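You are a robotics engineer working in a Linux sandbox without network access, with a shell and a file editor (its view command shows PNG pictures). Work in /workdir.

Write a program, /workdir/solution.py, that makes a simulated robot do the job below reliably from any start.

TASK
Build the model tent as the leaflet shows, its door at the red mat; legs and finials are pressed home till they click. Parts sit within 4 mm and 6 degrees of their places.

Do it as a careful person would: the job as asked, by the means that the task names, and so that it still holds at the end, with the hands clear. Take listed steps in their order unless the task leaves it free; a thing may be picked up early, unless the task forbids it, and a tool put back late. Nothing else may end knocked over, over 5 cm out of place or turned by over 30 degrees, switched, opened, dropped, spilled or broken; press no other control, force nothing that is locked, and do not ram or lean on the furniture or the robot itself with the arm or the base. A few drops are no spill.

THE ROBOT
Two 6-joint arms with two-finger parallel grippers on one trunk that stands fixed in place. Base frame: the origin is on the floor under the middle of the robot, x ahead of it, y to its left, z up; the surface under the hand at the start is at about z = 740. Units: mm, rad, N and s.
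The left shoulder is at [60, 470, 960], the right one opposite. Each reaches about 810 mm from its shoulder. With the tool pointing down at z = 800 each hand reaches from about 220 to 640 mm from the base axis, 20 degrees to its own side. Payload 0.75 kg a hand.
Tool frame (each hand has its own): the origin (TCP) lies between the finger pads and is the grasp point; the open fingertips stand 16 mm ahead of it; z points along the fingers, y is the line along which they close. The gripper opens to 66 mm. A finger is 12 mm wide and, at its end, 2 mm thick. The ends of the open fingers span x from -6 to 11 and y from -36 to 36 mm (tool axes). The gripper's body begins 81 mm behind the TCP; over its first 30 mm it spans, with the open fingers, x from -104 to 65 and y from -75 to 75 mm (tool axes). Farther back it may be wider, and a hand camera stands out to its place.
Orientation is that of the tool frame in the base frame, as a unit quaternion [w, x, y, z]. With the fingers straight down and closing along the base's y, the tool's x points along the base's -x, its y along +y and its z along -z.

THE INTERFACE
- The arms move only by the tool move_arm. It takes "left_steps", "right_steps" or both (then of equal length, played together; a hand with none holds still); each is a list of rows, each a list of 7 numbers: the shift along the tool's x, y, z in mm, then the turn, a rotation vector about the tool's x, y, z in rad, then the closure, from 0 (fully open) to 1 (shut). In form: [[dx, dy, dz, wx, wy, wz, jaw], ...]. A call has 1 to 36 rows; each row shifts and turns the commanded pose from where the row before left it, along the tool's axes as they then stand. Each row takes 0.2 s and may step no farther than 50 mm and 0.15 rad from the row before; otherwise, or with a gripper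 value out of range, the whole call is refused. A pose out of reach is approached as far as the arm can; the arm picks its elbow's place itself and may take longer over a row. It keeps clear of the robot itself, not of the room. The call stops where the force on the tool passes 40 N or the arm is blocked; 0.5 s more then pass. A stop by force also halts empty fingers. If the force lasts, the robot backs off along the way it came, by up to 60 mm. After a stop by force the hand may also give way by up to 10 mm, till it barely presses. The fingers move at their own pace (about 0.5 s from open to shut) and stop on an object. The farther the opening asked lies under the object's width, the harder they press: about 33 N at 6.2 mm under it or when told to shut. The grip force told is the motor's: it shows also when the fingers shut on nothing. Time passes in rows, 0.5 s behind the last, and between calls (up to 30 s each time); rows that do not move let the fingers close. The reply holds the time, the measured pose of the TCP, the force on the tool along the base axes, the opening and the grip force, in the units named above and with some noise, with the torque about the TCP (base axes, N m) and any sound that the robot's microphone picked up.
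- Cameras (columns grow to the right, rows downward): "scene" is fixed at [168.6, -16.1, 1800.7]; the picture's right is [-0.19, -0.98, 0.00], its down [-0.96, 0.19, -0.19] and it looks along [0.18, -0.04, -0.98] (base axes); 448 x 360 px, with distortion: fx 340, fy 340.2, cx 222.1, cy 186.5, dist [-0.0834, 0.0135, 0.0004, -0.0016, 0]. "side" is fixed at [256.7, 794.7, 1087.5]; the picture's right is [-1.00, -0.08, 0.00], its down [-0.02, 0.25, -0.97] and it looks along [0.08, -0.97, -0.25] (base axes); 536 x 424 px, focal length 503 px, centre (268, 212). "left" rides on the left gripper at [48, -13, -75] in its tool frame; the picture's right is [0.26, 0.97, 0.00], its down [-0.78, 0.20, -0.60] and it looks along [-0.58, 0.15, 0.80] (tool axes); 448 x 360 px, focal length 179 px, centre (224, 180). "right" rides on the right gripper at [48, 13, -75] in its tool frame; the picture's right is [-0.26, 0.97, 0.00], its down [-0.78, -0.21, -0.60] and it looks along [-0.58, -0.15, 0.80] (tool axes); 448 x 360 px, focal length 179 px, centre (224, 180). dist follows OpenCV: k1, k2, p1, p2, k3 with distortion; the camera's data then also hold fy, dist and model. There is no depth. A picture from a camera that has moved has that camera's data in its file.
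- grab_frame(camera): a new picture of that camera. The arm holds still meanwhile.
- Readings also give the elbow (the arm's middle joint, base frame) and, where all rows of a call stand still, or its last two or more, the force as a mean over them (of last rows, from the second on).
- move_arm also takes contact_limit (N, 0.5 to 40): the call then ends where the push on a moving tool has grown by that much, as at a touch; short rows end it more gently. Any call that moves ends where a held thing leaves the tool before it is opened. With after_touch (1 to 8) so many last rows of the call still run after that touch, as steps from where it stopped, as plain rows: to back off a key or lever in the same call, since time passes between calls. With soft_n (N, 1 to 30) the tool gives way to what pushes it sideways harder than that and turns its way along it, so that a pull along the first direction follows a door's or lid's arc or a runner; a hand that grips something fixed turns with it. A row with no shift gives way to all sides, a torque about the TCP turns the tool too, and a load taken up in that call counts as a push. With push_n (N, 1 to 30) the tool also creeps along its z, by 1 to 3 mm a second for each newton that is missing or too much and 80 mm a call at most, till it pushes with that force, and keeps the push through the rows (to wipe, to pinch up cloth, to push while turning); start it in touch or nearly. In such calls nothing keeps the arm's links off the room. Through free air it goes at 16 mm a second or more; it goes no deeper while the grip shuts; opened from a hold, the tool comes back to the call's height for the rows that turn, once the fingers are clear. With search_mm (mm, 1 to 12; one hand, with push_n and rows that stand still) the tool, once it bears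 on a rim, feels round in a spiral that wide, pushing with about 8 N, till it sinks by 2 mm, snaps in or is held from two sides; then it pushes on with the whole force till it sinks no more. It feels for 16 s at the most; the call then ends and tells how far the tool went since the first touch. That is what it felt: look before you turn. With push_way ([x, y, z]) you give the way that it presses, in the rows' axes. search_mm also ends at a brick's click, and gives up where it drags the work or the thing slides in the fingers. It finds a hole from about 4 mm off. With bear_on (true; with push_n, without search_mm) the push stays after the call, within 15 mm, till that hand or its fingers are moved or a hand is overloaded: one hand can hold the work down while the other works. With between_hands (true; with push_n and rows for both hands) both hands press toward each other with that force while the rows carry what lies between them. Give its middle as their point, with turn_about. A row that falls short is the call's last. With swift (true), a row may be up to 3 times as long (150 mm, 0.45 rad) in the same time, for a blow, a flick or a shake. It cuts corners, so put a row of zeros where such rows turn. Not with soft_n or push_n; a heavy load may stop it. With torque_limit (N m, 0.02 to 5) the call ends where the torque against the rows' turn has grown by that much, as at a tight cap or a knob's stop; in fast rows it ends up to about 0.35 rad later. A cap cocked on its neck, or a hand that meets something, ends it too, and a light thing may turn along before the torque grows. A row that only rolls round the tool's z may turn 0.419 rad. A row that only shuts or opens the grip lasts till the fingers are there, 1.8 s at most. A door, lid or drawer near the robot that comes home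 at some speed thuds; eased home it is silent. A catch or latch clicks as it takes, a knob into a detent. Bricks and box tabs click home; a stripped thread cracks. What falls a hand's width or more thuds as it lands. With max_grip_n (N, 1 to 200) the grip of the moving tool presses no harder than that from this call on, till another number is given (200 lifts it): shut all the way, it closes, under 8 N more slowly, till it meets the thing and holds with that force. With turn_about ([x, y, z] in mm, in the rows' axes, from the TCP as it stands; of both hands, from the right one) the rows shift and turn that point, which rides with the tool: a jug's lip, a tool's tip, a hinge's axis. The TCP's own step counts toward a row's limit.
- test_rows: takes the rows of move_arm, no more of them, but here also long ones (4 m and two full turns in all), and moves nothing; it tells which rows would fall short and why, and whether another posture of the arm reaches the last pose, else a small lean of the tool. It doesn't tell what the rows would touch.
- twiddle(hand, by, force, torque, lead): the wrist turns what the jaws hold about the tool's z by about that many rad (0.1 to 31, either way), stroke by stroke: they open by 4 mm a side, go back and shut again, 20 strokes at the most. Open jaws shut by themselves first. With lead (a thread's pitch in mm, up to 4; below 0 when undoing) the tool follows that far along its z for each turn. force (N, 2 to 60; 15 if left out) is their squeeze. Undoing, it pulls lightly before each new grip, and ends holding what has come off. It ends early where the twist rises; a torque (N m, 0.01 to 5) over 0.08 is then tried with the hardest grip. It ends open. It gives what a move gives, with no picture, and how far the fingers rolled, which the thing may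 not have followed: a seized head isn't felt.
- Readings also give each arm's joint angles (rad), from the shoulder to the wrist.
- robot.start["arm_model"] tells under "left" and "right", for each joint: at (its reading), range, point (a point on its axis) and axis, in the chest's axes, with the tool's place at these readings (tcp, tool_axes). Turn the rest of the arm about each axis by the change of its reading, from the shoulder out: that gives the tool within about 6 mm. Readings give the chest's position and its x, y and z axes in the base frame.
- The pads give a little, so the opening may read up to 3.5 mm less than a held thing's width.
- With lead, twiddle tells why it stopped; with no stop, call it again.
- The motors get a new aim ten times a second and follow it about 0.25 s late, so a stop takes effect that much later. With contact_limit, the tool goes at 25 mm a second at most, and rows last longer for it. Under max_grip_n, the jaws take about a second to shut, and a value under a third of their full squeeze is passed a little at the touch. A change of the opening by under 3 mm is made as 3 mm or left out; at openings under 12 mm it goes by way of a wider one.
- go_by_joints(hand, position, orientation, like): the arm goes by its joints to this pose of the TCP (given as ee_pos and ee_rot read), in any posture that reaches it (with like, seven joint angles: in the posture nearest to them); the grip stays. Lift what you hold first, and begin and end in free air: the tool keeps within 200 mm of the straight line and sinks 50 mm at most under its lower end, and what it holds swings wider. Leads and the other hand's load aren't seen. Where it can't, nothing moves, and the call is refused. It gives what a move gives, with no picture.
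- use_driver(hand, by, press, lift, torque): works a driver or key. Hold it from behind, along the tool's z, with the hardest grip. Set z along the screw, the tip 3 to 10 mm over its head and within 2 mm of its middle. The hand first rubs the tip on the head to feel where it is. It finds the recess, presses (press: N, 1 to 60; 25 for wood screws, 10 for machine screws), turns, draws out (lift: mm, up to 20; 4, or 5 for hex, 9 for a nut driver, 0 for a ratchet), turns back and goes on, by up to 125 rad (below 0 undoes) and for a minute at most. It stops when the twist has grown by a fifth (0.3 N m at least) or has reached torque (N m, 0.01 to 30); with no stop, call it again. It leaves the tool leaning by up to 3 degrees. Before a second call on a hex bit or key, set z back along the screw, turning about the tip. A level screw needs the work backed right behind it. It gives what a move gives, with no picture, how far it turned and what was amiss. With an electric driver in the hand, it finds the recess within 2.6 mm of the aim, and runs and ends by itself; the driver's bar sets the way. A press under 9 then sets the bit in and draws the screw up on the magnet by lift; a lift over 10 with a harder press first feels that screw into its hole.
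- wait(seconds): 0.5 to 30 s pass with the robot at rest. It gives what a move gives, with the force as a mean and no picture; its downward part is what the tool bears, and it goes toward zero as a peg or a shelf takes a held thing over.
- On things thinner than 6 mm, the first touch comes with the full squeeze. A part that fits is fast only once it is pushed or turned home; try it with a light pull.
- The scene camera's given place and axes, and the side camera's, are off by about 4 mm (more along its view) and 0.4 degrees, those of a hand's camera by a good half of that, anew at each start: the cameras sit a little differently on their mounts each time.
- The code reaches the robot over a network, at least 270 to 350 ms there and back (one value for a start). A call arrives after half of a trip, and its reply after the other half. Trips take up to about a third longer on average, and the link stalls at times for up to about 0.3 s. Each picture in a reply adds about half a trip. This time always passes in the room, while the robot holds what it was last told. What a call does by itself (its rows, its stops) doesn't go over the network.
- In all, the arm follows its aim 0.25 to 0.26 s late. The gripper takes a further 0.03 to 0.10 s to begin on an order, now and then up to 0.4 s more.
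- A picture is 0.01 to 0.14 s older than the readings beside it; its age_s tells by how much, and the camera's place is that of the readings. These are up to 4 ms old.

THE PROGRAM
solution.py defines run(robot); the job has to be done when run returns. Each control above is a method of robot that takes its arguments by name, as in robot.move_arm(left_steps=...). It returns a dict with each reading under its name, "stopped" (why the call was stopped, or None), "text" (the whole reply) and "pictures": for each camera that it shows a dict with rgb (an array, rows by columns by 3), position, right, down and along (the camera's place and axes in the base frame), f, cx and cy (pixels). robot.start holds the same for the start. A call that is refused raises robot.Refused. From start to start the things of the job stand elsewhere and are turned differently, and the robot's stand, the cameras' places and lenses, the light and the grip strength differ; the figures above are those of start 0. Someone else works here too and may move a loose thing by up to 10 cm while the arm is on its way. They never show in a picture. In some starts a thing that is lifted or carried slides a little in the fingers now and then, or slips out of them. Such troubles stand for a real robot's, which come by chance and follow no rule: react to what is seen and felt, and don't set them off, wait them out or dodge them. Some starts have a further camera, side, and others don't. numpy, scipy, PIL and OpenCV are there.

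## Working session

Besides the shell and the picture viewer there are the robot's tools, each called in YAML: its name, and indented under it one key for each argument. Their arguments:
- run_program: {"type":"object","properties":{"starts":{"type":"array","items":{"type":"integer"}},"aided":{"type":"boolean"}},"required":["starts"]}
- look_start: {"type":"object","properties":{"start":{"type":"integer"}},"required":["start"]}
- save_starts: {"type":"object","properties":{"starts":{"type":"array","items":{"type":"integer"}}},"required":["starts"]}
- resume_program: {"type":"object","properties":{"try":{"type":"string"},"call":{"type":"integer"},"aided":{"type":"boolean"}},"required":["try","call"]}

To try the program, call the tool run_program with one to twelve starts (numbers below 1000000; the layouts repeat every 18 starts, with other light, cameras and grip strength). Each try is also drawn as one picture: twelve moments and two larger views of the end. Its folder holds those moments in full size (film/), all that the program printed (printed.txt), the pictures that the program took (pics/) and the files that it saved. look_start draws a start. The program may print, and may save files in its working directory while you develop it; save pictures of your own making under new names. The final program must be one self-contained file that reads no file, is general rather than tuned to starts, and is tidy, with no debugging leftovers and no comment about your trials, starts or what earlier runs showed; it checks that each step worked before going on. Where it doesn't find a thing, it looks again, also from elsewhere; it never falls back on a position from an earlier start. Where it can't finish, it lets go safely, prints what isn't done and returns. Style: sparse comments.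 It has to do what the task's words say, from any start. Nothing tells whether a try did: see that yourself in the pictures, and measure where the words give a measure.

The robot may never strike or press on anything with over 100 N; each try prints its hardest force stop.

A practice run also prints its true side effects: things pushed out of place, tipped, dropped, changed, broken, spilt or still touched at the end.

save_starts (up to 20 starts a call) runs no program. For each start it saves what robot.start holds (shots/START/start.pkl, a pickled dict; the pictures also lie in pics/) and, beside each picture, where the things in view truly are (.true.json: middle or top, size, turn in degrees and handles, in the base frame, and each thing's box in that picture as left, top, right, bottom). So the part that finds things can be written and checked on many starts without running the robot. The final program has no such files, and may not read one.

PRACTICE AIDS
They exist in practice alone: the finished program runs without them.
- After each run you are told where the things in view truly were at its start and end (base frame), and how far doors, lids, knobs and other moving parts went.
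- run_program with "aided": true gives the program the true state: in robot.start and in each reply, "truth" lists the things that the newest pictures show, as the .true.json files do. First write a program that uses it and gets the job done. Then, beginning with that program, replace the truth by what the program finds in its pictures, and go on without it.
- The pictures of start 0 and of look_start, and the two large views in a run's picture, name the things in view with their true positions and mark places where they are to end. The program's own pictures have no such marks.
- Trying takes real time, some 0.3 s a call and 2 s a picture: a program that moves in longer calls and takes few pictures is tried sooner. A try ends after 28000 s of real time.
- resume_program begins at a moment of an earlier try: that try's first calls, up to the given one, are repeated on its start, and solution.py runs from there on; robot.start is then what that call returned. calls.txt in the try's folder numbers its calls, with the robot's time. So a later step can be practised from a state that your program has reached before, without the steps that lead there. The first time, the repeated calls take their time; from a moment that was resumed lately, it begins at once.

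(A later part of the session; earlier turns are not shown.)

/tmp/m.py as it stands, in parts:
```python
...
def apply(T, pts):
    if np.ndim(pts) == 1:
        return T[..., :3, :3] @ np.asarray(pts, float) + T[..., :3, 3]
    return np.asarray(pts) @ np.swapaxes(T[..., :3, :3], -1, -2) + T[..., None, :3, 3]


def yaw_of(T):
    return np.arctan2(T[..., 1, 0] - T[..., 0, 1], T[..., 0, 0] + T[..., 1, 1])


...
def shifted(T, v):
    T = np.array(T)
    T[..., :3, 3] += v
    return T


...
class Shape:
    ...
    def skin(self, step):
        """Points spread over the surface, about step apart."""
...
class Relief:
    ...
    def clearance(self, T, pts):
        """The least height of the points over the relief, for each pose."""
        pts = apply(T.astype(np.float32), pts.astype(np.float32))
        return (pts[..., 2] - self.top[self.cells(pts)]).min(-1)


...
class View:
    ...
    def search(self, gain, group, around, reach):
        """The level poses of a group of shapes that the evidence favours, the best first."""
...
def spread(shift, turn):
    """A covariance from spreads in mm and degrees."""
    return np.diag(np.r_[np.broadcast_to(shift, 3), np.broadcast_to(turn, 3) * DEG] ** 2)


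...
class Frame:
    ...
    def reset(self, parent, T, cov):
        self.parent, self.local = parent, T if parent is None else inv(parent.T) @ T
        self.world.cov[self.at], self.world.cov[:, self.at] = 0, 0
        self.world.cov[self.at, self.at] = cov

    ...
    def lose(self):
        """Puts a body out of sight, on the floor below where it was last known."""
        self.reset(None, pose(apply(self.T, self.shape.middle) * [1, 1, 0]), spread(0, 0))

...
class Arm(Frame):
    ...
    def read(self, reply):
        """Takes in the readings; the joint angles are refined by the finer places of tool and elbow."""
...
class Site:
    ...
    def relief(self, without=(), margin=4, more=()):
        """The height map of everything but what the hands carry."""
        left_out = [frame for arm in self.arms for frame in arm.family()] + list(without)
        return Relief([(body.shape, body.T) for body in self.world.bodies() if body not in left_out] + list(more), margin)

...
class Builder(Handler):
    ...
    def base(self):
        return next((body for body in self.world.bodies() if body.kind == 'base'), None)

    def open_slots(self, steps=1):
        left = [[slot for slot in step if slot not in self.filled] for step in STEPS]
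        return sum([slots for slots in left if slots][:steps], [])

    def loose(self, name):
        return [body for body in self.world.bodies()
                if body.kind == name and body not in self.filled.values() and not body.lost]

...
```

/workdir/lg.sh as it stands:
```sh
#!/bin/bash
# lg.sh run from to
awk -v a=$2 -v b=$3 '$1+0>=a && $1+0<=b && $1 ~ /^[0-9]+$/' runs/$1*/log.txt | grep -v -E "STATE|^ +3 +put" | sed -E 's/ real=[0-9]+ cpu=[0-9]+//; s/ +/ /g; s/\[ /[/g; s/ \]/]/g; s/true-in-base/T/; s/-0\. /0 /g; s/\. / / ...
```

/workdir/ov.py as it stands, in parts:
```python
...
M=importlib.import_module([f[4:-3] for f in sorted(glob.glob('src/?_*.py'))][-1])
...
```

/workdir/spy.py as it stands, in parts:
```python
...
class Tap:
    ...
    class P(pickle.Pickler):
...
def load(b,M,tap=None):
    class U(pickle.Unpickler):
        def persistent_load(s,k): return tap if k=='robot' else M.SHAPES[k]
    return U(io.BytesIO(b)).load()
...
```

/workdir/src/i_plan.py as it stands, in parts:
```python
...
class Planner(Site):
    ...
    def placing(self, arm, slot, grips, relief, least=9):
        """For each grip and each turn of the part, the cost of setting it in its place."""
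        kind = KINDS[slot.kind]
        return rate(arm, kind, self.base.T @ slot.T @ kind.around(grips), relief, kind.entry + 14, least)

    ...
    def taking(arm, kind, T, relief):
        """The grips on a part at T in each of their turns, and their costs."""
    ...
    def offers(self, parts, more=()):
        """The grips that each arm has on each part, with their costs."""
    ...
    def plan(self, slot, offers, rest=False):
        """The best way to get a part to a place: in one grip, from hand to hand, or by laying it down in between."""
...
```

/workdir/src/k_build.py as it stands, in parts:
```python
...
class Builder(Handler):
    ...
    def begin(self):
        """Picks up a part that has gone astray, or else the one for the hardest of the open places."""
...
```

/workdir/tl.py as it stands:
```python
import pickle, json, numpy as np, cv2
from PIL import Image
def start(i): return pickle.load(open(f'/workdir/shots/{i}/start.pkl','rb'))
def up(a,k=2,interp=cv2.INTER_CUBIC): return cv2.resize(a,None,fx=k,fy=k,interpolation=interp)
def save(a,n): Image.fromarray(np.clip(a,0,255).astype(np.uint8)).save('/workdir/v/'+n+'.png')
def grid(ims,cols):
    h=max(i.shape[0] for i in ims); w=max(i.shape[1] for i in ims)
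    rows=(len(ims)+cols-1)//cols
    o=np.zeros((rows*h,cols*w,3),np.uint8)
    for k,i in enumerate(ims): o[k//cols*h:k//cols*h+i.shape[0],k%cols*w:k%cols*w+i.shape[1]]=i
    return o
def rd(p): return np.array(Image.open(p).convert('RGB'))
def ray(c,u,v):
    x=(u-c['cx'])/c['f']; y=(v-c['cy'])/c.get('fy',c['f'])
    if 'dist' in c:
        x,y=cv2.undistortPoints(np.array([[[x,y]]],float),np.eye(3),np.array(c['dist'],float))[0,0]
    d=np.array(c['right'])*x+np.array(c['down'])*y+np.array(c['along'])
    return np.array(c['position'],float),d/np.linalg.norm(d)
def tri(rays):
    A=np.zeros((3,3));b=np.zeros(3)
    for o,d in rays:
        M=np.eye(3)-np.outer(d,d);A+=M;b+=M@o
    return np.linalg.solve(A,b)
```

run_program:
  starts: [131,128,139,140,141,142,143,144,145,146]
  aided: true

```text
start 131: the program ran to its end; ended at 1229 s after 512 calls; force stops 0; side effects: none; picture: runs/022_start131/film.png
truly, at the start (base frame, mm): model base middle [458.0, -125.0, 757.0], turned 173.0 degrees; end wall middle [495.0, -316.0, 791.0], turned -98.0 degrees; end wall middle [532.0, -321.0, 791.0], turned -98.0 degrees; door wall middle [570.0, -326.0, 791.0], turned -98.0 degrees; window wall middle [608.0, -331.0, 791.0], turned -98.0 degrees; gable frame middle [238.0, 181.0, 788.0], turned -6.0 degrees; gable frame middle [289.0, 175.0, 788.0], turned -6.0 degrees; ridge pole middle [306.0, -353.0, 746.0], turned 93.0 degrees; striped roof middle [485.0, 184.0, 778.0], turned -172.0 degrees; tent leg middle [276.0, -28.0, 800.0], turned -95.0 degrees; tent leg middle [272.0, -70.0, 800.0], turned -95.0 degrees; tent leg middle [269.0, -112.0, 800.0], turned -95.0 degrees; tent leg middle [265.0, -153.0, 800.0], turned -95.0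 degrees; finial middle [407.0, -293.0, 748.0], turned 122.0 degrees; finial middle [377.0, -420.0, 748.0], turned 162.0 degrees; leg holder middle [270.0, -91.0, 753.0], turned -95.0 degrees
truly, at the end (base frame, mm): model base middle [458.0, -125.0, 757.0], turned 173.0 degrees; end wall middle [547.0, -135.0, 796.0], turned 83.0 degrees; end wall middle [369.0, -116.0, 796.0], turned -97.0 degrees; door wall middle [464.0, -65.0, 796.0], turned 174.0 degrees; window wall middle [451.0, -185.0, 796.0], turned -7.0 degrees; gable frame middle [547.0, -135.0, 879.0], turned -7.0 degrees; gable frame middle [368.0, -115.0, 879.0], turned -7.0 degrees; ridge pole middle [457.0, -126.0, 896.0], turned 174.0 degrees; striped roof middle [458.0, -126.0, 883.0], turned -7.0 degrees; tent leg middle [554.0, -76.0, 805.0], turned -39.0 degrees; tent leg middle [541.0, -195.0, 805.0], turned 9.0 degrees; tent leg middle [375.0, -55.0, 805.0], turned 9.0 degrees; tent leg middle [362.0, -174.0, 805.0], turned -96.0 degrees; finial middle [405.0, -294.0, 748.0], turned -162.0 degrees; finial middle [432.0, -206.0, 763.0], turned -115.0 degrees; wall holder middle [551.0, -323.0, 752.0], turned -98.0 degrees
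['finial', 'finial', 'roof']
Setback: the roof is not where it was
Setback: the roof has left the fingers
Setback: the finial has left the fingers
Setback: the finial has left the fingers
Setback: no grip serves for the finial
Setback: no grip serves for the finial
Setback: no grip serves for the finial
Not in place: finial, finial
calls 512 time 1229.3 real 1411 cpu 79

start 128: the program ran to its end; ended at 1494 s after 617 calls; force stops 0; side effects: none; picture: runs/022_start128/film.png
truly, at the start (base frame, mm): model base middle [527.0, 40.0, 757.0], turned -77.0 degrees; end wall middle [486.0, -247.0, 791.0], turned -120.0 degrees; end wall middle [519.0, -266.0, 791.0], turned -120.0 degrees; door wall middle [551.0, -286.0, 791.0], turned -120.0 degrees; window wall middle [584.0, -305.0, 791.0], turned -120.0 degrees; gable frame middle [299.0, 237.0, 788.0], turned -13.0 degrees; gable frame middle [350.0, 225.0, 788.0], turned -13.0 degrees; ridge pole middle [326.0, -303.0, 746.0], turned 69.0 degrees; striped roof middle [584.0, 390.0, 778.0], turned 113.0 degrees; tent leg middle [276.0, 98.0, 800.0], turned -90.0 degrees; tent leg middle [276.0, 56.0, 800.0], turned -90.0 degrees; tent leg middle [276.0, 14.0, 800.0], turned -90.0 degrees; tent leg middle [276.0, -28.0, 800.0], turned -90.0 degrees; finial middle [384.0, -134.0, 748.0], turned -164.0 degrees; finial middle [274.0, -162.0, 748.0], turned 92.0 degrees; leg holder middle [276.0, 35.0, 753.0], turned -90.0 degrees
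truly, at the end (base frame, mm): model base middle [492.0, 62.0, 757.0], turned -90.0 degrees; end wall middle [494.0, 152.0, 796.0], turned 0.0 degrees; end wall middle [492.0, -28.0, 796.0], turned 180.0 degrees; door wall middle [433.0, 63.0, 796.0], turned -90.0 degrees; window wall middle [552.0, 61.0, 796.0], turned -90.0 degrees; gable frame middle [493.0, 152.0, 879.0], turned -90.0 degrees; gable frame middle [492.0, -28.0, 879.0], turned 90.0 degrees; ridge pole middle [492.0, 63.0, 896.0], turned -91.0 degrees; striped roof middle [492.0, 63.0, 883.0], turned 90.0 degrees; tent leg middle [433.0, 152.0, 805.0], turned -137.0 degrees; tent leg middle [432.0, -28.0, 805.0], turned -122.0 degrees; tent leg middle [553.0, 152.0, 805.0], turned -151.0 degrees; tent leg middle [552.0, -28.0, 805.0], turned 167.0 degrees; finial middle [493.0, 152.0, 919.0], turned -167.0 degrees; finial middle [492.0, -27.0, 919.0], turned 179.0 degrees; gable holder middle [325.0, 231.0, 751.0], turned -103.0 degrees
['finial', 'finial', 'roof']
Setback: the roof has left the fingers
Setback: the finial has moved
Setback: the finial has left the fingers
Setback: the finial has moved
Setback: the finial has left the fingers
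The tent is built.
calls 617 time 1493.7 real 1706 cpu 85

start 139: the program ran to its end; ended at 1340 s after 532 calls; force stops 0; side effects: none; picture: runs/022_start139/film.png
truly, at the start (base frame, mm): model base middle [467.0, -21.0, 757.0], turned -94.0 degrees; end wall middle [434.0, -271.0, 791.0], turned -84.0 degrees; end wall middle [472.0, -268.0, 791.0], turned -84.0 degrees; door wall middle [510.0, -264.0, 791.0], turned -84.0 degrees; window wall middle [548.0, -260.0, 791.0], turned -84.0 degrees; gable frame middle [300.0, 258.0, 788.0], turned 7.0 degrees; gable frame middle [351.0, 264.0, 788.0], turned 7.0 degrees; ridge pole middle [380.0, -384.0, 746.0], turned -94.0 degrees; striped roof middle [568.0, 359.0, 778.0], turned -19.0 degrees; tent leg middle [301.0, 64.0, 800.0], turned -79.0 degrees; tent leg middle [309.0, 23.0, 800.0], turned -79.0 degrees; tent leg middle [317.0, -18.0, 800.0], turned -79.0 degrees; tent leg middle [325.0, -59.0, 800.0], turned -79.0 degrees; finial middle [284.0, -148.0, 748.0], turned -91.0 degrees; finial middle [337.0, -191.0, 748.0], turned 158.0 degrees; leg holder middle [313.0, 2.0, 753.0], turned -79.0 degrees
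truly, at the end (base frame, mm): model base middle [467.0, -21.0, 757.0], turned -94.0 degrees; end wall middle [473.0, 69.0, 796.0], turned -4.0 degrees; end wall middle [461.0, -111.0, 796.0], turned -4.0 degrees; door wall middle [407.0, -18.0, 796.0], turned -94.0 degrees; window wall middle [527.0, -26.0, 796.0], turned -94.0 degrees; gable frame middle [474.0, 69.0, 879.0], turned -94.0 degrees; gable frame middle [461.0, -111.0, 879.0], turned 86.0 degrees; ridge pole middle [468.0, -22.0, 896.0], turned 86.0 degrees; striped roof middle [466.0, -22.0, 883.0], turned -94.0 degrees; tent leg middle [534.0, 64.0, 805.0], turned 25.0 degrees; tent leg middle [414.0, 73.0, 805.0], turned -19.0 degrees; tent leg middle [401.0, -107.0, 805.0], turned -153.0 degrees; tent leg middle [521.0, -115.0, 805.0], turned 176.0 degrees; finial middle [474.0, 68.0, 919.0], turned -141.0 degrees; finial middle [461.0, -111.0, 919.0], turned -36.0 degrees; gable holder middle [326.0, 260.0, 751.0], turned -83.0 degrees
['finial', 'finial', 'roof']
Setback: the roof has left the fingers
Setback: the finial has left the fingers
Setback: the finial has moved
Setback: the finial has left the fingers
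The tent is built.
calls 532 time 1340.2 real 1493 cpu 76

start 140: the program ran to its end; ended at 1304 s after 544 calls; force stops 0; side effects: none; picture: runs/022_start140/film.png
truly, at the start (base frame, mm): model base middle [432.0, -8.0, 757.0], turned -174.0 degrees; end wall middle [416.0, -287.0, 791.0], turned -99.0 degrees; end wall middle [454.0, -293.0, 791.0], turned -99.0 degrees; door wall middle [491.0, -299.0, 791.0], turned -99.0 degrees; window wall middle [529.0, -305.0, 791.0], turned -99.0 degrees; gable frame middle [250.0, 208.0, 788.0], turned -3.0 degrees; gable frame middle [302.0, 206.0, 788.0], turned -3.0 degrees; ridge pole middle [357.0, -258.0, 746.0], turned -86.0 degrees; striped roof middle [468.0, 279.0, 778.0], turned -107.0 degrees; tent leg middle [227.0, 57.0, 800.0], turned -80.0 degrees; tent leg middle [235.0, 15.0, 800.0], turned -80.0 degrees; tent leg middle [242.0, -26.0, 800.0], turned -80.0 degrees; tent leg middle [249.0, -68.0, 800.0], turned -80.0 degrees; finial middle [257.0, -293.0, 748.0], turned -120.0 degrees; finial middle [630.0, -310.0, 748.0], turned 90.0 degrees; leg holder middle [238.0, -6.0, 753.0], turned -80.0 degrees
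truly, at the end (base frame, mm): model base middle [432.0, -8.0, 757.0], turned -174.0 degrees; end wall middle [343.0, -17.0, 796.0], turned -84.0 degrees; end wall middle [522.0, 1.0, 796.0], turned -84.0 degrees; door wall middle [426.0, 52.0, 796.0], turned -174.0 degrees; window wall middle [439.0, -67.0, 796.0], turned -174.0 degrees; gable frame middle [342.0, -18.0, 879.0], turned -174.0 degrees; gable frame middle [521.0, 1.0, 879.0], turned 6.0 degrees; ridge pole middle [432.0, -8.0, 896.0], turned 6.0 degrees; striped roof middle [433.0, -8.0, 883.0], turned 6.0 degrees; tent leg middle [515.0, 61.0, 805.0], turned 21.0 degrees; tent leg middle [336.0, 42.0, 805.0], turned -144.0 degrees; tent leg middle [349.0, -77.0, 805.0], turned -131.0 degrees; tent leg middle [528.0, -58.0, 805.0], turned 157.0 degrees; finial middle [521.0, 1.0, 919.0], turned -114.0 degrees; finial middle [342.0, -18.0, 919.0], turned -52.0 degrees; wall holder middle [474.0, -296.0, 752.0], turned -99.0 degrees
['finial', 'finial', 'ridge pole']
Setback: the ridge pole has left the fingers
Setback: the finial has left the fingers
Setback: the finial has left the fingers
Setback: the finial does not reach its place in this grip
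Setback: the finial has moved
The tent is built.
calls 544 time 1303.9 real 1475 cpu 81

start 141: the program ran to its end; ended at 1254 s after 491 calls; force stops 0; side effects: none; picture: runs/022_start141/film.png
truly, at the start (base frame, mm): model base middle [470.0, -166.0, 757.0], turned -98.0 degrees; end wall middle [403.0, -455.0, 791.0], turned -72.0 degrees; end wall middle [440.0, -443.0, 791.0], turned -72.0 degrees; door wall middle [476.0, -431.0, 791.0], turned -72.0 degrees; window wall middle [512.0, -419.0, 791.0], turned -72.0 degrees; gable frame middle [249.0, 114.0, 788.0], turned 18.0 degrees; gable frame middle [298.0, 130.0, 788.0], turned 18.0 degrees; ridge pole middle [277.0, -329.0, 746.0], turned 85.0 degrees; striped roof middle [451.0, 111.0, 778.0], turned -83.0 degrees; tent leg middle [241.0, -50.0, 800.0], turned -99.0 degrees; tent leg middle [234.0, -91.0, 800.0], turned -99.0 degrees; tent leg middle [227.0, -133.0, 800.0], turned -99.0 degrees; tent leg middle [221.0, -174.0, 800.0], turned -99.0 degrees; finial middle [335.0, -268.0, 748.0], turned 99.0 degrees; finial middle [333.0, -510.0, 748.0], turned 76.0 degrees; gable holder middle [274.0, 122.0, 751.0], turned -72.0 degrees
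truly, at the end (base frame, mm): model base middle [470.0, -166.0, 757.0], turned -98.0 degrees; end wall middle [457.0, -255.0, 796.0], turned -8.0 degrees; end wall middle [483.0, -77.0, 796.0], turned 172.0 degrees; door wall middle [410.0, -157.0, 796.0], turned 82.0 degrees; window wall middle [529.0, -175.0, 796.0], turned -98.0 degrees; gable frame middle [482.0, -77.0, 879.0], turned -98.0 degrees; gable frame middle [457.0, -255.0, 879.0], turned -98.0 degrees; ridge pole middle [470.0, -166.0, 896.0], turned -98.0 degrees; striped roof middle [469.0, -166.0, 883.0], turned -98.0 degrees; tent leg middle [542.0, -85.0, 805.0], turned -40.0 degrees; tent leg middle [423.0, -68.0, 805.0], turned 37.0 degrees; tent leg middle [397.0, -246.0, 805.0], turned -90.0 degrees; tent leg middle [516.0, -263.0, 805.0], turned 9.0 degrees; finial middle [482.0, -78.0, 919.0], turned -177.0 degrees; finial middle [457.0, -255.0, 919.0], turned -158.0 degrees; wall holder middle [459.0, -437.0, 752.0], turned -72.0 degrees
['finial', 'finial', 'ridge pole']
Setback: the ridge pole has left the fingers
Setback: the finial has moved
Setback: the finial has left the fingers
Setback: the finial has left the fingers
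The tent is built.
calls 491 time 1254.1 real 1415 cpu 72

start 142: the program ran to its end; ended at 1376 s after 555 calls; force stops 0; side effects: none; picture: runs/022_start142/film.png
truly, at the start (base frame, mm): model base middle [511.0, 11.0, 757.0], turned -79.0 degrees; end wall middle [426.0, -315.0, 791.0], turned -76.0 degrees; end wall middle [463.0, -306.0, 791.0], turned -76.0 degrees; door wall middle [500.0, -297.0, 791.0], turned -76.0 degrees; window wall middle [537.0, -288.0, 791.0], turned -76.0 degrees; gable frame middle [280.0, 248.0, 788.0], turned 10.0 degrees; gable frame middle [331.0, 257.0, 788.0], turned 10.0 degrees; ridge pole middle [320.0, -270.0, 746.0], turned 102.0 degrees; striped roof middle [497.0, 268.0, 778.0], turned -1.0 degrees; tent leg middle [275.0, 103.0, 800.0], turned -89.0 degrees; tent leg middle [276.0, 61.0, 800.0], turned -89.0 degrees; tent leg middle [277.0, 19.0, 800.0], turned -89.0 degrees; tent leg middle [278.0, -23.0, 800.0], turned -89.0 degrees; finial middle [657.0, -286.0, 748.0], turned -2.0 degrees; finial middle [356.0, -105.0, 748.0], turned 65.0 degrees; gable holder middle [306.0, 252.0, 751.0], turned -80.0 degrees
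truly, at the end (base frame, mm): model base middle [478.0, 31.0, 757.0], turned -77.0 degrees; end wall middle [457.0, 118.0, 796.0], turned 13.0 degrees; end wall middle [498.0, -57.0, 796.0], turned 13.0 degrees; door wall middle [419.0, 17.0, 796.0], turned 103.0 degrees; window wall middle [536.0, 46.0, 796.0], turned -77.0 degrees; gable frame middle [457.0, 119.0, 879.0], turned -77.0 degrees; gable frame middle [498.0, -57.0, 879.0], turned 103.0 degrees; ridge pole middle [478.0, 30.0, 896.0], turned 103.0 degrees; striped roof middle [477.0, 32.0, 883.0], turned -77.0 degrees; tent leg middle [399.0, 105.0, 805.0], turned -152.0 degrees; tent leg middle [516.0, 132.0, 805.0], turned 117.0 degrees; tent leg middle [440.0, -70.0, 805.0], turned -105.0 degrees; tent leg middle [557.0, -43.0, 805.0], turned 164.0 degrees; finial middle [498.0, -57.0, 919.0], turned 163.0 degrees; finial middle [457.0, 119.0, 919.0], turned -157.0 degrees; gable holder middle [311.0, 250.0, 751.0], turned -80.0 degrees
['finial', 'finial', 'ridge pole']
Setback: the ridge pole has left the fingers
Setback: the finial has left the fingers
Setback: the finial has left the fingers
The tent is built.
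calls 555 time 1376.0 real 1518 cpu 77

start 143: the program ran to its end; ended at 1384 s after 550 calls; force stops 0; side effects: none; picture: runs/022_start143/film.png
truly, at the start (base frame, mm): model base middle [593.0, 81.0, 757.0], turned 103.0 degrees; end wall middle [567.0, -237.0, 791.0], turned -99.0 degrees; end wall middle [604.0, -243.0, 791.0], turned -99.0 degrees; door wall middle [642.0, -249.0, 791.0], turned -99.0 degrees; window wall middle [679.0, -255.0, 791.0], turned -99.0 degrees; gable frame middle [385.0, 356.0, 788.0], turned 15.0 degrees; gable frame middle [436.0, 370.0, 788.0], turned 15.0 degrees; ridge pole middle [487.0, -331.0, 746.0], turned 93.0 degrees; striped roof middle [611.0, 385.0, 778.0], turned -83.0 degrees; tent leg middle [364.0, 122.0, 800.0], turned -76.0 degrees; tent leg middle [374.0, 81.0, 800.0], turned -76.0 degrees; tent leg middle [383.0, 40.0, 800.0], turned -76.0 degrees; tent leg middle [393.0, -1.0, 800.0], turned -76.0 degrees; finial middle [367.0, -191.0, 748.0], turned -48.0 degrees; finial middle [323.0, -246.0, 748.0], turned 88.0 degrees; leg holder middle [378.0, 60.0, 753.0], turned -76.0 degrees
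truly, at the end (base frame, mm): model base middle [529.0, 123.0, 757.0], turned -176.0 degrees; end wall middle [618.0, 130.0, 796.0], turned -86.0 degrees; end wall middle [439.0, 116.0, 796.0], turned -86.0 degrees; door wall middle [523.0, 182.0, 796.0], turned 4.0 degrees; window wall middle [533.0, 63.0, 796.0], turned 4.0 degrees; gable frame middle [439.0, 116.0, 879.0], turned -176.0 degrees; gable frame middle [618.0, 129.0, 879.0], turned 4.0 degrees; ridge pole middle [528.0, 122.0, 896.0], turned -176.0 degrees; striped roof middle [527.0, 122.0, 883.0], turned 4.0 degrees; tent leg middle [623.0, 69.0, 805.0], turned 4.0 degrees; tent leg middle [614.0, 189.0, 805.0], turned 42.0 degrees; tent leg middle [443.0, 56.0, 805.0], turned -72.0 degrees; tent leg middle [435.0, 176.0, 805.0], turned -145.0 degrees; finial middle [367.0, -191.0, 748.0], turned -48.0 degrees; finial middle [345.0, -195.0, 748.0], turned 173.0 degrees; gable holder middle [409.0, 364.0, 751.0], turned -75.0 degrees
['finial', 'finial', 'ridge pole']
Setback: the leg holder is not where it was
Setback: the ridge pole has left the fingers
Setback: the finial has left the fingers
Setback: no grip serves for the finial
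Setback: no grip serves for the finial
Setback: no grip serves for the finial
Not in place: finial, finial
calls 550 time 1379.7 real 1562 cpu 86

start 144: the program ran to its end; ended at 1252 s after 526 calls; force stops 0; side effects: none; picture: runs/022_start144/film.png
truly, at the start (base frame, mm): model base middle [456.0, -87.0, 757.0], turned -32.0 degrees; end wall middle [490.0, -346.0, 791.0], turned -87.0 degrees; end wall middle [528.0, -344.0, 791.0], turned -87.0 degrees; door wall middle [566.0, -342.0, 791.0], turned -87.0 degrees; window wall middle [604.0, -340.0, 791.0], turned -87.0 degrees; gable frame middle [261.0, 208.0, 788.0], turned -5.0 degrees; gable frame middle [312.0, 203.0, 788.0], turned -5.0 degrees; ridge pole middle [352.0, -387.0, 746.0], turned -76.0 degrees; striped roof middle [519.0, 206.0, 778.0], turned 97.0 degrees; tent leg middle [253.0, -76.0, 800.0], turned -84.0 degrees; tent leg middle [258.0, -118.0, 800.0], turned -84.0 degrees; tent leg middle [263.0, -159.0, 800.0], turned -84.0 degrees; tent leg middle [268.0, -201.0, 800.0], turned -84.0 degrees; finial middle [290.0, -328.0, 748.0], turned 42.0 degrees; finial middle [222.0, -361.0, 748.0], turned -132.0 degrees; wall holder middle [547.0, -343.0, 752.0], turned -87.0 degrees
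truly, at the end (base frame, mm): model base middle [455.0, -87.0, 757.0], turned -32.0 degrees; end wall middle [378.0, -41.0, 796.0], turned 58.0 degrees; end wall middle [531.0, -136.0, 796.0], turned 58.0 degrees; door wall middle [424.0, -139.0, 796.0], turned -32.0 degrees; window wall middle [487.0, -36.0, 796.0], turned 148.0 degrees; gable frame middle [531.0, -134.0, 879.0], turned -32.0 degrees; gable frame middle [378.0, -39.0, 879.0], turned -32.0 degrees; ridge pole middle [454.0, -87.0, 896.0], turned -32.0 degrees; striped roof middle [455.0, -86.0, 883.0], turned 148.0 degrees; tent leg middle [563.0, -84.0, 805.0], turned -16.0 degrees; tent leg middle [410.0, 11.0, 805.0], turned 13.0 degrees; tent leg middle [500.0, -186.0, 805.0], turned 14.0 degrees; tent leg middle [347.0, -91.0, 805.0], turned -136.0 degrees; finial middle [530.0, -134.0, 919.0], turned -58.0 degrees; finial middle [377.0, -39.0, 919.0], turned 103.0 degrees; gable holder middle [288.0, 204.0, 751.0], turned -95.0 degrees
['finial', 'finial', 'roof']
Setback: the roof has left the fingers
Setback: the finial has left the fingers
Setback: the finial has left the fingers
The tent is built.
calls 526 time 1251.3 real 1441 cpu 71

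start 145: the program ran to its end; ended at 899 s after 368 calls; force stops 0; side effects: none; picture: runs/022_start145/film.png
truly, at the start (base frame, mm): model base middle [464.0, 64.0, 757.0], turned -92.0 degrees; end wall middle [471.0, -232.0, 791.0], turned -112.0 degrees; end wall middle [506.0, -246.0, 791.0], turned -112.0 degrees; door wall middle [541.0, -260.0, 791.0], turned -112.0 degrees; window wall middle [576.0, -275.0, 791.0], turned -112.0 degrees; gable frame middle [343.0, 331.0, 788.0], turned 21.0 degrees; gable frame middle [391.0, 350.0, 788.0], turned 21.0 degrees; ridge pole middle [489.0, -113.0, 746.0], turned 177.0 degrees; striped roof middle [538.0, 430.0, 778.0], turned -89.0 degrees; tent leg middle [312.0, 181.0, 800.0], turned -105.0 degrees; tent leg middle [301.0, 141.0, 800.0], turned -105.0 degrees; tent leg middle [290.0, 100.0, 800.0], turned -105.0 degrees; tent leg middle [279.0, 59.0, 800.0], turned -105.0 degrees; finial middle [278.0, -47.0, 748.0], turned -80.0 degrees; finial middle [296.0, -121.0, 748.0], turned -30.0 degrees; leg holder middle [295.0, 120.0, 753.0], turned -105.0 degrees
truly, at the end (base frame, mm): model base middle [463.0, 64.0, 757.0], turned -92.0 degrees; end wall middle [466.0, 154.0, 796.0], turned -2.0 degrees; end wall middle [460.0, -25.0, 796.0], turned 178.0 degrees; door wall middle [403.0, 67.0, 796.0], turned -92.0 degrees; window wall middle [523.0, 61.0, 796.0], turned -92.0 degrees; gable frame middle [467.0, 155.0, 879.0], turned 88.0 degrees; gable frame middle [460.0, -24.0, 879.0], turned 88.0 degrees; ridge pole middle [492.0, -112.0, 746.0], turned 177.0 degrees; striped roof middle [538.0, 430.0, 778.0], turned -89.0 degrees; tent leg middle [407.0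, 157.0, 805.0], turned -62.0 degrees; tent leg middle [527.0, 152.0, 805.0], turned -178.0 degrees; tent leg middle [400.0, -23.0, 805.0], turned 178.0 degrees; tent leg middle [519.0, -28.0, 805.0], turned 177.0 degrees; finial middle [278.0, -47.0, 748.0], turned -80.0 degrees; finial middle [296.0, -121.0, 748.0], turned -30.0 degrees; gable holder middle [367.0, 341.0, 751.0], turned -69.0 degrees
['finial', 'finial', 'roof']
Setback: the ridge pole has left the fingers
Setback: no grip serves for the ridge pole
Setback: no grip serves for the ridge pole
Setback: no grip serves for the ridge pole
Setback: no grip serves for the ridge pole
Not in place: ridge pole, roof, finial, finial
calls 368 time 888.8 real 1068 cpu 65

start 146: the program ran to its end; ended at 1202 s after 495 calls; force stops 1, the hardest at 40 N; side effects: none; picture: runs/022_start146/film.png
truly, at the start (base frame, mm): model base middle [527.0, 40.0, 757.0], turned -77.0 degrees; end wall middle [486.0, -247.0, 791.0], turned -120.0 degrees; end wall middle [519.0, -266.0, 791.0], turned -120.0 degrees; door wall middle [551.0, -285.0, 791.0], turned -120.0 degrees; window wall middle [584.0, -305.0, 791.0], turned -120.0 degrees; gable frame middle [299.0, 237.0, 788.0], turned -13.0 degrees; gable frame middle [350.0, 225.0, 788.0], turned -13.0 degrees; ridge pole middle [326.0, -303.0, 746.0], turned 69.0 degrees; striped roof middle [584.0, 390.0, 778.0], turned 113.0 degrees; tent leg middle [276.0, 98.0, 800.0], turned -90.0 degrees; tent leg middle [276.0, 56.0, 800.0], turned -90.0 degrees; tent leg middle [276.0, 14.0, 800.0], turned -90.0 degrees; tent leg middle [276.0, -28.0, 800.0], turned -90.0 degrees; finial middle [384.0, -134.0, 748.0], turned -164.0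 degrees; finial middle [274.0, -162.0, 748.0], turned 93.0 degrees; leg holder middle [276.0, 35.0, 753.0], turned -90.0 degrees
truly, at the end (base frame, mm): model base middle [489.0, 24.0, 757.0], turned -98.0 degrees; end wall middle [501.0, 113.0, 796.0], turned -7.0 degrees; end wall middle [476.0, -65.0, 796.0], turned -8.0 degrees; door wall middle [430.0, 32.0, 796.0], turned -98.0 degrees; window wall middle [548.0, 14.0, 796.0], turned -98.0 degrees; gable frame middle [501.0, 113.0, 879.0], turned -98.0 degrees; gable frame middle [477.0, -66.0, 879.0], turned 82.0 degrees; ridge pole middle [489.0, 23.0, 896.0], turned -98.0 degrees; striped roof middle [488.0, 24.0, 883.0], turned 83.0 degrees; tent leg middle [560.0, 105.0, 805.0], turned 22.0 degrees; tent leg middle [441.0, 121.0, 805.0], turned 158.0 degrees; tent leg middle [418.0, -58.0, 805.0], turned -96.0 degrees; tent leg middle [537.0, -73.0, 805.0], turned 158.0 degrees; finial middle [384.0, -134.0, 748.0], turned -164.0 degrees; finial middle [414.0, 84.0, 763.0], turned 140.0 degrees; gable holder middle [326.0, 230.0, 751.0], turned -103.0 degrees
['finial', 'finial', 'ridge pole']
Setback: the fingers closed to 23 mm on the ridge pole
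Setback: the ridge pole has left the fingers
Setback: the finial has moved
Setback: the finial has left the fingers
Setback: no grip serves for the finial
Setback: no grip serves for the finial
Setback: no grip serves for the finial
Not in place: finial, finial
calls 495 time 1198.1 real 1380 cpu 75
```

```bash
cd /workdir && grep -n -E "PICK|SETBACK|LAY|HAUL|RETRIEVE|WEIGH r" runs/022_start145*/log.txt | sed -E 's/ t=.*//; s/ +/ /g' | cut -c1-130 | tail -16; echo; grep -E "PICK|SETBACK|LAY|HAUL|RETRIEVE|! st|INJ" runs/022_start146*/log.txt | sed -E 's/ t=.*//; s/ +/ /g' | cut -c1-130 | tail -22; echo;  grep -B7 "SETBACK.*leg holder" runs/022_start143*/log.txt | sed -E 's/ t=.*//; s/ +/ /g' | cut -c1-170
```

```text
63: 64 PICK left leg [-1. 1. 82.] tilt10
92: 94 PICK left leg [ 2. 3. 82.] tilt5
121: 125 PICK right end wall [35. -0. 81.] tilt55
164: 172 PICK right window wall [24. -0. 81.] tilt50
198: 211 PICK right end wall [14. -0. 83.] tilt15
224: 241 PICK right door wall [20. -0. 83.] tilt20
256: 278 PICK left gable frame [-0. -1. 51.] tilt30
283: 310 PICK left gable frame [ 0. 3. 51.] tilt0
313: 344 PICK right ridge pole [-52. 0. 17.] tilt5
326: 359 SETBACK in pick the ridge pole has left the fingers
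328: 360 RETRIEVE ridge pole
331: 363 WEIGH ridge pole moved [ -0.2 -0.8 740. ] turn [ 0. 0. -2.8] ridge pole[7.9 1.8 0.2]t0/0
334: 363 SETBACK in begin no grip serves for the ridge pole
341: 366 SETBACK in begin no grip serves for the ridge pole
347: 367 SETBACK in begin no grip serves for the ridge pole
353: 368 SETBACK in begin no grip serves for the ridge pole

 237 PICK right end wall [-4. 0. 82.] tilt5
 268 PICK right door wall [-0. 0. 83.] tilt20
 300 PICK left gable frame [-1. -2. 51.] tilt35
 337 PICK left gable frame [-0. -2. 51.] tilt10
 367 PICK right ridge pole [-26. 0. 17.] tilt30
 381 ! stopped in row 1 (right hand): the force on the tool passed its limit at 40 N (the readings are from after the stop); the c
 382 SETBACK in pick the fingers closed to 23 mm on the ridge pole
 386 PICK right ridge pole [26. -0. 18.] tilt25
 397 INJECTED DROP
 398 SETBACK in swing the ridge pole has left the fingers
 399 RETRIEVE ridge pole
 402 PICK right ridge pole [-26. 0. 18.] tilt25
 437 PICK left roof [16. -0. 79.] tilt25
 468 PICK left finial [-7. -4. 23.] tilt57
 472 SETBACK in pick the finial has moved
 472 PICK right finial [-6. -0. 24.] tilt55
 486 INJECTED DROP
 487 SETBACK in swing the finial has left the fingers
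 488 RETRIEVE finial
 491 SETBACK in begin no grip serves for the finial
 494 SETBACK in begin no grip serves for the finial
 495 SETBACK in begin no grip serves for the finial

 20 look l:base980/50 leg83/15 | base[-4.6 0.2 0. ]-0.3
 20 WEIGH base moved [-0.1 -2.8 -0. ] turn [ 0. 0. -0.5] base[-4.7 -2.6 -0. ]-0.8
 20 STATE
 20 BEGIN
 20 PICK left leg [-2. 2. 82.] tilt35
 20 SWING left [360. 123. 877.] tilt35
 22 look l:base514/69 leg 213/40 leg88/17 leg63/22 leg35/27 | leg[-7.9 23.8 0. ]t0/0
 22 SETBACK in pick the leg holder is not where it was
```

```bash
cd /workdir && ./lg.sh 022_start145 344 363 160; ./lg.sh 022_start146 367 383 160;  ./lg.sh 022_start143 0 30 160 | grep -v line
```

```text
 344 look r:base61/78 gabl152/73 l:base508/71 gabl228/65 | T[-91.1 0.5 139] est[-90.5 0.3 138.4] yaw0 tilt1 foot100
 344 BEGIN t=825
 344 PICK right ridge pole [-52 0 17] tilt5 t=825
 344 SWING left [339 392 1038] tilt35 t=825
 346 SWING right [549 -114 802] tilt5 t=838
 349 look r:base270/74 ridg178/77 | ridge pole[8.4 1.6 0.2]t0/0
 350 line [-1.6 1.9 -22.8] miss [1.9 0.5 0.9] rot [-0.4 -0.4 0.5] F [3 2 1] o 31.5
 351 look r:base290/73 ridg201/71 | ridge pole[8.4 1.6 0.1]t0/0
 352 line [-2.2 -0.6 -22.9] miss [1.6 -1 0.4] rot [0.2 0 -0.4] F [-8 -5 1] o 31.5
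 353 look r:ridg234/71 base232/73 | ridge pole[8.4 1.6 0.1]t0/0
 354 line [-1.6 1.3 11.4] miss [0.4 -1 1.5] rot [-0.4 -0.3 0.2] F [6 4 -2] o 31.5
 355 line [-0.4 1 -13.5] miss [4 1.4 4.3] rot [0.4 -0.6 -0.5] F [-7 -4 1] o 31.5
 356 line [-4 -1.4 7.7] miss [-0.2 1.6 2.5] rot [0.2 0.3 0.2] F [8 6 -3] o 31.5
 357 line [0.2 -1.6 -14.5] miss [1.1 -0.1 1.9] rot [-0.2 -0.3 -0.1] F [0 -1 1] o 31.5
 359 ! stopped in row 8 (right hand): the held thing left the tool; the commanded pose is now the measured one stopped in row 8 (right hand): the held thing lef
 359 SETBACK in pick the ridge pole has left the fingers
 359 RECOVER t=866
 360 RETRIEVE ridge pole t=868
 360 SWING right [466 -138 997] tilt10 t=868
 363 look r:base262/74 | ridge pole[8.1 2.6 -739.8]t0/0
 363 WEIGH ridge pole moved [-0.2 -0.8 740] turn [0 0 -2.8] ridge pole[7.9 1.8 0.2]t0/0
 363 BEGIN t=873
 363 SETBACK in begin no grip serves for the ridge pole
 363 RECOVER t=873
 363 REVIEW t=873
 363 SWING right [339 -392 1038] tilt35 t=873
 367 look r:base115/75 gabl135/74 l:base384/71 gabl215/61 | T[-89.8 0.1 139] est[-90.1 0.1 139.1] yaw0 tilt0 foot100
 367 BEGIN t=866
 367 PICK right ridge pole [-26 0 17] tilt30 t=866
 367 SWING left [339 392 1038] tilt35 t=866
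 369 SWING right [310 -328 802] tilt30 t=879
 372 look r:base131/67 ridg128/79 | ridge pole[-6.7 -0.2 0.1]t0/0
 373 line [-5.3 0.2 -6.5] miss [2.6 0.9 0.1] rot [0.2 -0.5 0] F [2 0 1] o 32.0
 374 look r:base131/63 ridg184/74 | ridge pole[-6.7 -0.1 0.1]t0/0
 375 line [-1.9 -0.8 -18.4] miss [1.5 1.4 1.4] rot [0.3 -0.7 -0] F [-1 1 1] o 32.0
 376 look r:base134/66 ridg208/69 | ridge pole[-6.7 -0.1 0.1]t0/0
 377 line [-0.4 -0.9 -23.1] miss [3.8 0.9 0.8] rot [0.2 -0.5 -0.3] F [-2 0 2] o 32.0
 378 look r:base136/64 ridg242/70 | ridge pole[-6.8 -0.1 0.1]t0/0
 379 line [-3.7 -0.3 11.1] miss [2.2 1.5 3.7] rot [0 -0.7 0.2] F [3 2 -4] o 32.0
 380 line [-2.2 -1.5 -15.7] miss [1.9 1.1 0.5] rot [0.1 -0.4 0.4] F [-10 -8 17] o 32.8
 381 ! stopped in row 1 (right hand): the force on the tool passed its limit at 40 N (the readings are from after the stop); the commanded pose is now the measu
 382 SETBACK in pick the fingers closed to 23 mm on the ridge pole
 382 RECOVER t=908
 383 line [0 0 30] miss [2.3 0.4 6.3] rot [-0.1 -1.1 -0.4] F [4 1 -4] o 39.0
 383 REVIEW t=911
 383 SWING right [339 -392 1038] tilt35 t=911
 3 look s: | 
 4 look l:base346/65 | 
 5 look r:base245/68 | 
 5 BEGIN t=6
 5 HAUL base left [-70 60] turn 90 grip [90 31.7 33.2] t=6
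 5 SWING left [538 158 818] tilt5 t=6
 8 look l:base947/52 |
 10 look l:base807/55 |
 12 look l:base704/58 leg26/34 |
 20 look l:base980/50 leg83/15 |
 20 WEIGH base moved [-0.1 -2.8 -0] turn [0 0 -0.5]
 20 BEGIN t=63
 20 PICK left leg [-2 2 82] tilt35 t=63
 20 SWING left [360 123 877] tilt35 t=63
 22 look l:base514/69 leg 213/40 leg88/17 leg63/22 leg35/27 | leg[-7.9 23.8 0]t0/0
 22 SETBACK in pick the leg holder is not where it was
 22 RECOVER t=72
 22 REVIEW t=72
 22 SWING left [339 392 1038] tilt35 t=72
 24 look s:base423/74 leg 88/58 leg8/26 | leg[-7.9 23.6 0]t0/0
 24 WEIGH leg holder moved [4 -23.1 -0] turn [0 0 0.4] 
 24 BEGIN t=81
 24 PICK left leg [-2 2 82] tilt35 t=81
 24 SWING left [363 101 877] tilt35 t=81
 26 look l:base451/68 leg 218/59 leg89/64 leg58/24 leg36/33 | leg[-3.3 -0.1 0]t0/0
 28 look l:base513/68 leg 253/62 leg98/65 leg39/31 leg26/29 | leg[-3.2 0 0]t0/0
 30 look l:base543/65 leg 285/63 leg111/61 | leg[-3.2 0 0.1]t0/0
```

```bash
cd /workdir && ls runs/022_start145*/ | grep -E "state_3" | tr '\n' ' '; cat > t_145.py <<'E'
import sys,glob; sys.path.insert(0,'/workdir')
import spy, k_build as M, numpy as np
d=glob.glob('runs/022_start145*')[0]
for n in (344,363):
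    S=spy.load(open(f'{d}/state_{n}.pkl','rb').read(),M)
    part=S.loose('ridge pole')[0]; kind=M.KINDS[part.kind]; slot=S.open_slots()[0]
    print(n,M.apply(M.inv(S.base.T),part.T[:3,3]),(M.yaw_of(part.T)-M.yaw_of(S.base.T))/M.DEG)
    for margin in (4,2,0):
        rel=S.relief([part],margin)
        for arm in S.arms:
            g,c=S.taking(arm,kind,part.T,rel); on=S.placing(arm,slot,kind.grips,S.relief()).min(1)
            print(' ',margin,arm.side,np.isfinite(c).sum(),np.isfinite(c+on[:,None]).sum(),[tuple(x[:3,3].round()) for x in g[np.isfinite(c)][:3]])
    print(S.plan(slot,list(S.offers([part]))).cost)
E
python t_145.py | sed 's/np.float64//g'; rm -f v/*.png; python ov.py 022_start145 363 k=2
```

```text
state_310.pkl state_325.pkl state_344.pkl state_35.pkl state_363.pkl state_366.pkl state_367.pkl state_368.pkl 344 [175.9  33.3  -0.1] 269.4552949441757
  4 left 0 0 []
  4 right 1 0 [((-52.0), (0.0), (17.0))]
  2 left 0 0 []
  2 right 16 1 [((48.0), (-0.0), (17.0)), ((55.0), (-0.0), (16.0)), ((-21.0), (0.0), (16.0))]
  0 left 0 0 []
  0 right 71 7 [((-46.0), (0.0), (16.0)), ((46.0), (-0.0), (16.0)), ((-46.0), (0.0), (17.0))]
4.2874307100565705
363 [174.8  35.4   0. ] 89.36851895921752
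  4 left 0 0 []
  4 right 0 0 []
  2 left 0 0 []
  2 right 4 0 [((46.0), (-0.0), (17.0)), ((-21.0), (0.0), (17.0)), ((-4.0), (0.0), (16.0))]
  0 left 0 0 []
  0 right 44 3 [((-46.0), (0.0), (16.0)), ((-46.0), (0.0), (17.0)), ((46.0), (-0.0), (17.0))]
inf
```

View /workdir/v/a.png

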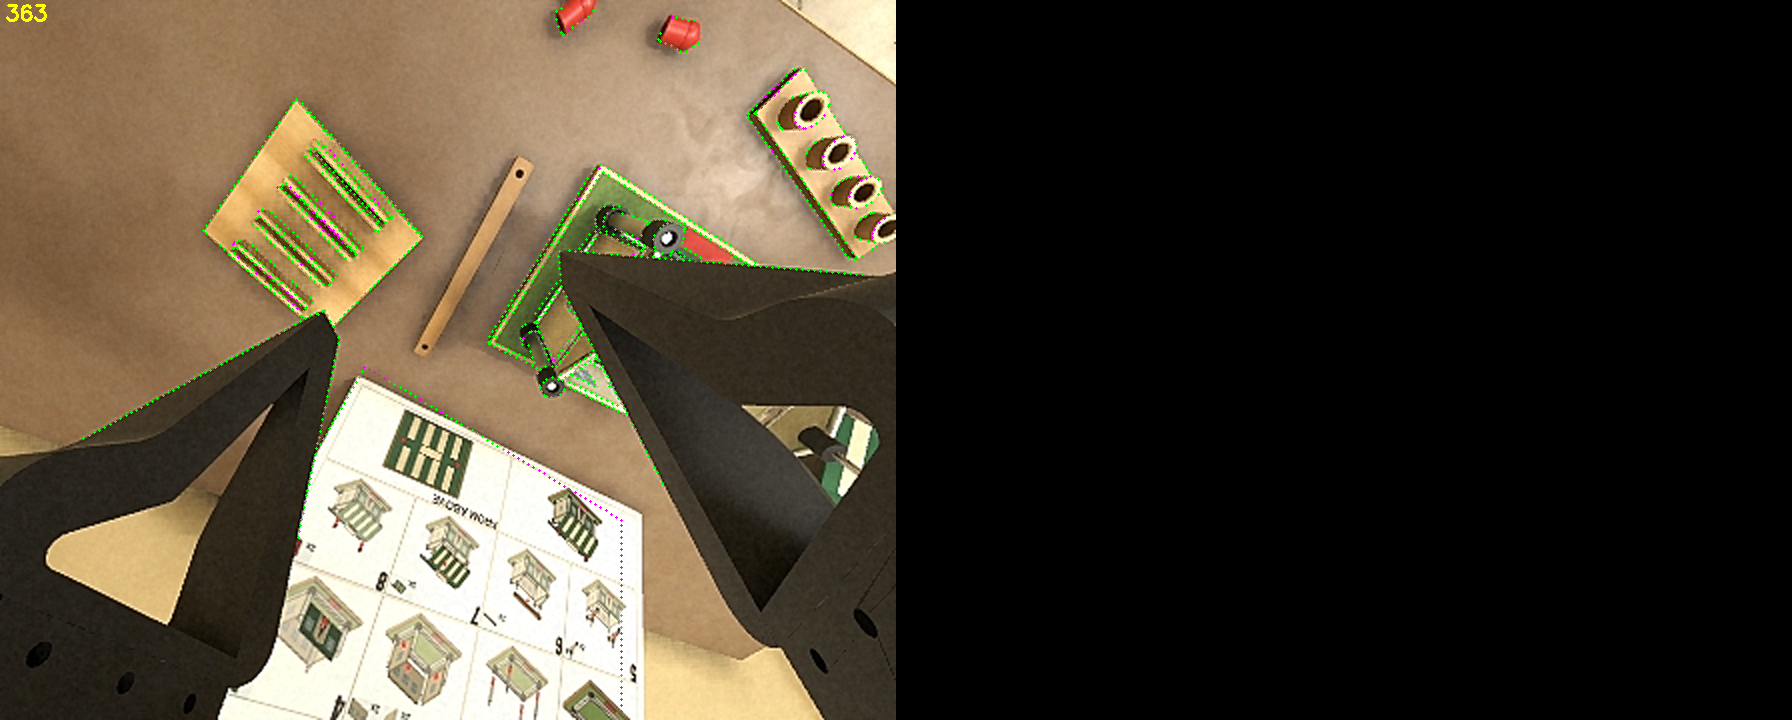

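```bash
cd /workdir && ls runs/022_start143*/ | grep -E "state_5" | tr '\n' ' '; ./lg.sh 022_start143 520 545 170 | grep -v line; cat > t_143.py <<'E'
import sys,glob; sys.path.insert(0,'/workdir')
import spy, k_build as M, numpy as np
d=glob.glob('runs/'+sys.argv[1]+'*')[0]
n=max(int(f.split('_')[-1][:-4]) for f in glob.glob(d+'/state_*'))
S=spy.load(open(f'{d}/state_{n}.pkl','rb').read(),M)
for part in S.loose('finial'):
    kind=M.KINDS[part.kind]; slot=S.open_slots()[0]
    print(n,part in S.fallen,M.apply(part.T,part.shape.middle),part.T[:3,2])
    for margin in (4,2,0):
        rel=S.relief([part],margin)
        for arm in S.arms:
            g,c=S.taking(arm,kind,part.T,rel); on=S.placing(arm,slot,kind.grips,S.relief()).min(1)
            print(' ',margin,arm.side,np.isfinite(c).sum(),np.isfinite(c+on[:,None]).sum(),end=';')
    print(S.plan(slot,list(S.offers([part]))).cost)
E
python t_143.py 022_start143; python t_143.py 022_start146; python t_143.py 022_start131
```

```text
state_5.pkl state_52.pkl state_523.pkl state_536.pkl state_546.pkl state_549.pkl state_550.pkl  523 look r:base39/78 roof536/73 l:roof660/76 | T[2.1 0.8 143] est[0.8 -0.4 143.3] yaw0 tilt0 foot105
 523 BEGIN t=1305
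 523 PICK right finial [-10 0 13] tilt90 t=1305
 523 SWING left [339 392 1038] tilt35 t=1305
 525 SWING right [319 -238 803] tilt5 t=1318
 527 WEIGH finial moved [4.8 -4.5 0] turn [0 0 0.3] finial[1 2 0.2]t85/86
 527 look r:base167/65 fini32/47 | finial[1 2 0.2]t85/86
 529 look r:base175/57 fini34/43 | finial[0.8 1.9 0.2]t85/86
 531 look r:base141/55 fini34/46 | finial[0.8 1.8 0.2]t85/86
 533 look r:base66/49 fini39/44 | finial[0.7 1.8 0.2]t85/86
 536 look r:base123/59 fini37/63 | finial[0.6 1.6 0.5]t88/87
 536 LAY_DOWN right [372 -87 747] tilt95 t=1340
 536 SWING right [361 -80 787] tilt7 t=1340
 537 INJECTED DROP
 538 ! None 
 538 SETBACK in swing the finial has left the fingers
 538 RECOVER t=1345
 539 RETRIEVE finial t=1347
 539 SWING right [304 -249 997] tilt10 t=1347
 542 look r:base188/66 | finial[-14.8 -29.7 -734.5]t0/87
 542 SWING right [334 -328 1017] tilt10 t=1352
 544 look r:base21/70 | finial[-14.8 -29.7 -734.5]t0/87
 544 SWING right [333 -86 1017] tilt10 t=1358
550 True [ 345.6 -193.2  748.2] [0.1 1.  0.1]
  4 left 0 0;  4 right 0 0;  2 left 0 0;  2 right 0 0;  0 left 0 0;  0 right 2 0;inf
550 False [ 367.1 -189.4  748.2] [-0.7  0.7  0.1]
  4 left 0 0;  4 right 8 0;  2 left 0 0;  2 right 33 0;  0 left 0 0;  0 right 35 0;4.680799921432428
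495 True [395.2  64.6 789.7] [0.4 0.3 0.9]
  4 left 0 0;  4 right 0 0;  2 left 0 0;  2 right 0 0;  0 left 0 0;  0 right 0 0;inf
495 False [ 377.3 -134.   748.3] [1.  0.3 0.1]
  4 left 1 0;  4 right 39 0;  2 left 1 0;  2 right 43 0;  0 left 1 0;  0 right 46 1;3.277765850311162
511 False [ 405.  -292.2  748.3] [ 0.5 -0.9  0.1]
  4 left 0 0;  4 right 102 102;  2 left 0 0;  2 right 109 106;  0 left 0 0;  0 right 114 110;1.47588362808058
511 True [ 415.2 -210.9  825.9] [ 0.7 -0.2  0.7]
  4 left 0 0;  4 right 0 0;  2 left 0 0;  2 right 0 0;  0 left 0 0;  0 right 0 0;inf
```

```bash
cd /workdir && cp -r src src_022 && cat > t_dis.py <<'E'
"""Shifts the loose part whose turn it is by up to 100 mm and counts how often begin() finds something to do."""
import sys,glob,re; sys.path.insert(0,'/workdir')
import spy
if len(sys.argv)>3: sys.path.insert(0,sys.argv[3])
import k_build as M, numpy as np
name=sys.argv[1].replace('_',' '); N=int(sys.argv[2]); rng=np.random.default_rng(1); tot=bad=0; seen=set()
for d in sorted(glob.glob('runs/02[12]_*')+glob.glob('runs/019_*'))[::-1]:
    lay=int(d.split('start')[1])%18
    m=re.search(r'^ *(\d+) PICK \w+ '+name,open(d+'/log.txt').read(),re.M)
    if lay in seen or not m: continue
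    try: blob=open(f'{d}/state_{m.group(1)}.pkl','rb').read(); S=spy.load(blob,M)
    except Exception as e: continue
    if S.open_slots()[0].kind!=name: continue
    seen.add(lay); out=[]
    for k in range(N):
        S=spy.load(blob,M); S.__dict__.setdefault('fallen',set()); S.__dict__.setdefault('cleared',set()); P=S.loose(name); part=P[k%len(P)]
        for p in P:
            if p is not part: p.lose()
        pts=part.shape.skin(6); rel=S.relief([part],10); T0=part.T
        for _ in range(200):
            a,r=rng.uniform(0,6.28),rng.uniform(50,100); T=M.shifted(T0,[r*np.cos(a),r*np.sin(a),0])
            if rel.clearance(T,pts)>-2 and M.apply(T,pts)[:,0].min()>S.front-10: break
        else: continue
        part.reset(None,T,M.spread(1,1)); did=[]
        S.pick=lambda *a: (did.append('p'),1/0); S.haul=lambda *a: (did.append('h'),1/0)
        try: S.begin()
        except ZeroDivisionError: pass
        except M.Stuck: did.append('X'); bad+=1; out.append(f'X{M.apply(M.inv(S.base.T),T[:3,3])[:2].round()}@{T[:2,3].round()}')
        tot+=1; out+=[x for x in did if x=='h']
    if out: print(lay,*out)
print(name,'stuck',bad,'of',tot,'layouts',len(seen))
E
(timeout 550 python t_dis.py ridge_pole 10 > /tmp/a1.txt 2>&1 & timeout 550 python t_dis.py finial 10 > /tmp/a2.txt 2>&1; wait); cat /tmp/a1.txt /tmp/a2.txt | cut -c1-220; nproc
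```

```text
1 X[147.  -8.]@[457. -81.] X[143. -44.]@[421. -75.]
15 X[ 245. -198.]@[ 234. -379.] X[ 249. -173.]@[ 259. -387.] X[ 228. -201.]@[ 234. -362.] X[ 258. -188.]@[ 243. -393.]
5 X[180. 257.]@[ 249. -357.] X[200. 265.]@[ 229. -363.] X[185. 250.]@[ 245. -349.] X[187. 201.]@[ 249. -300.]
ridge pole stuck 10 of 170 layouts 17
6 X[-206.  177.]@[ 669. -138.]
9 X[-81. 111.]@[358. -67.]
finial stuck 2 of 170 layouts 17
2
```

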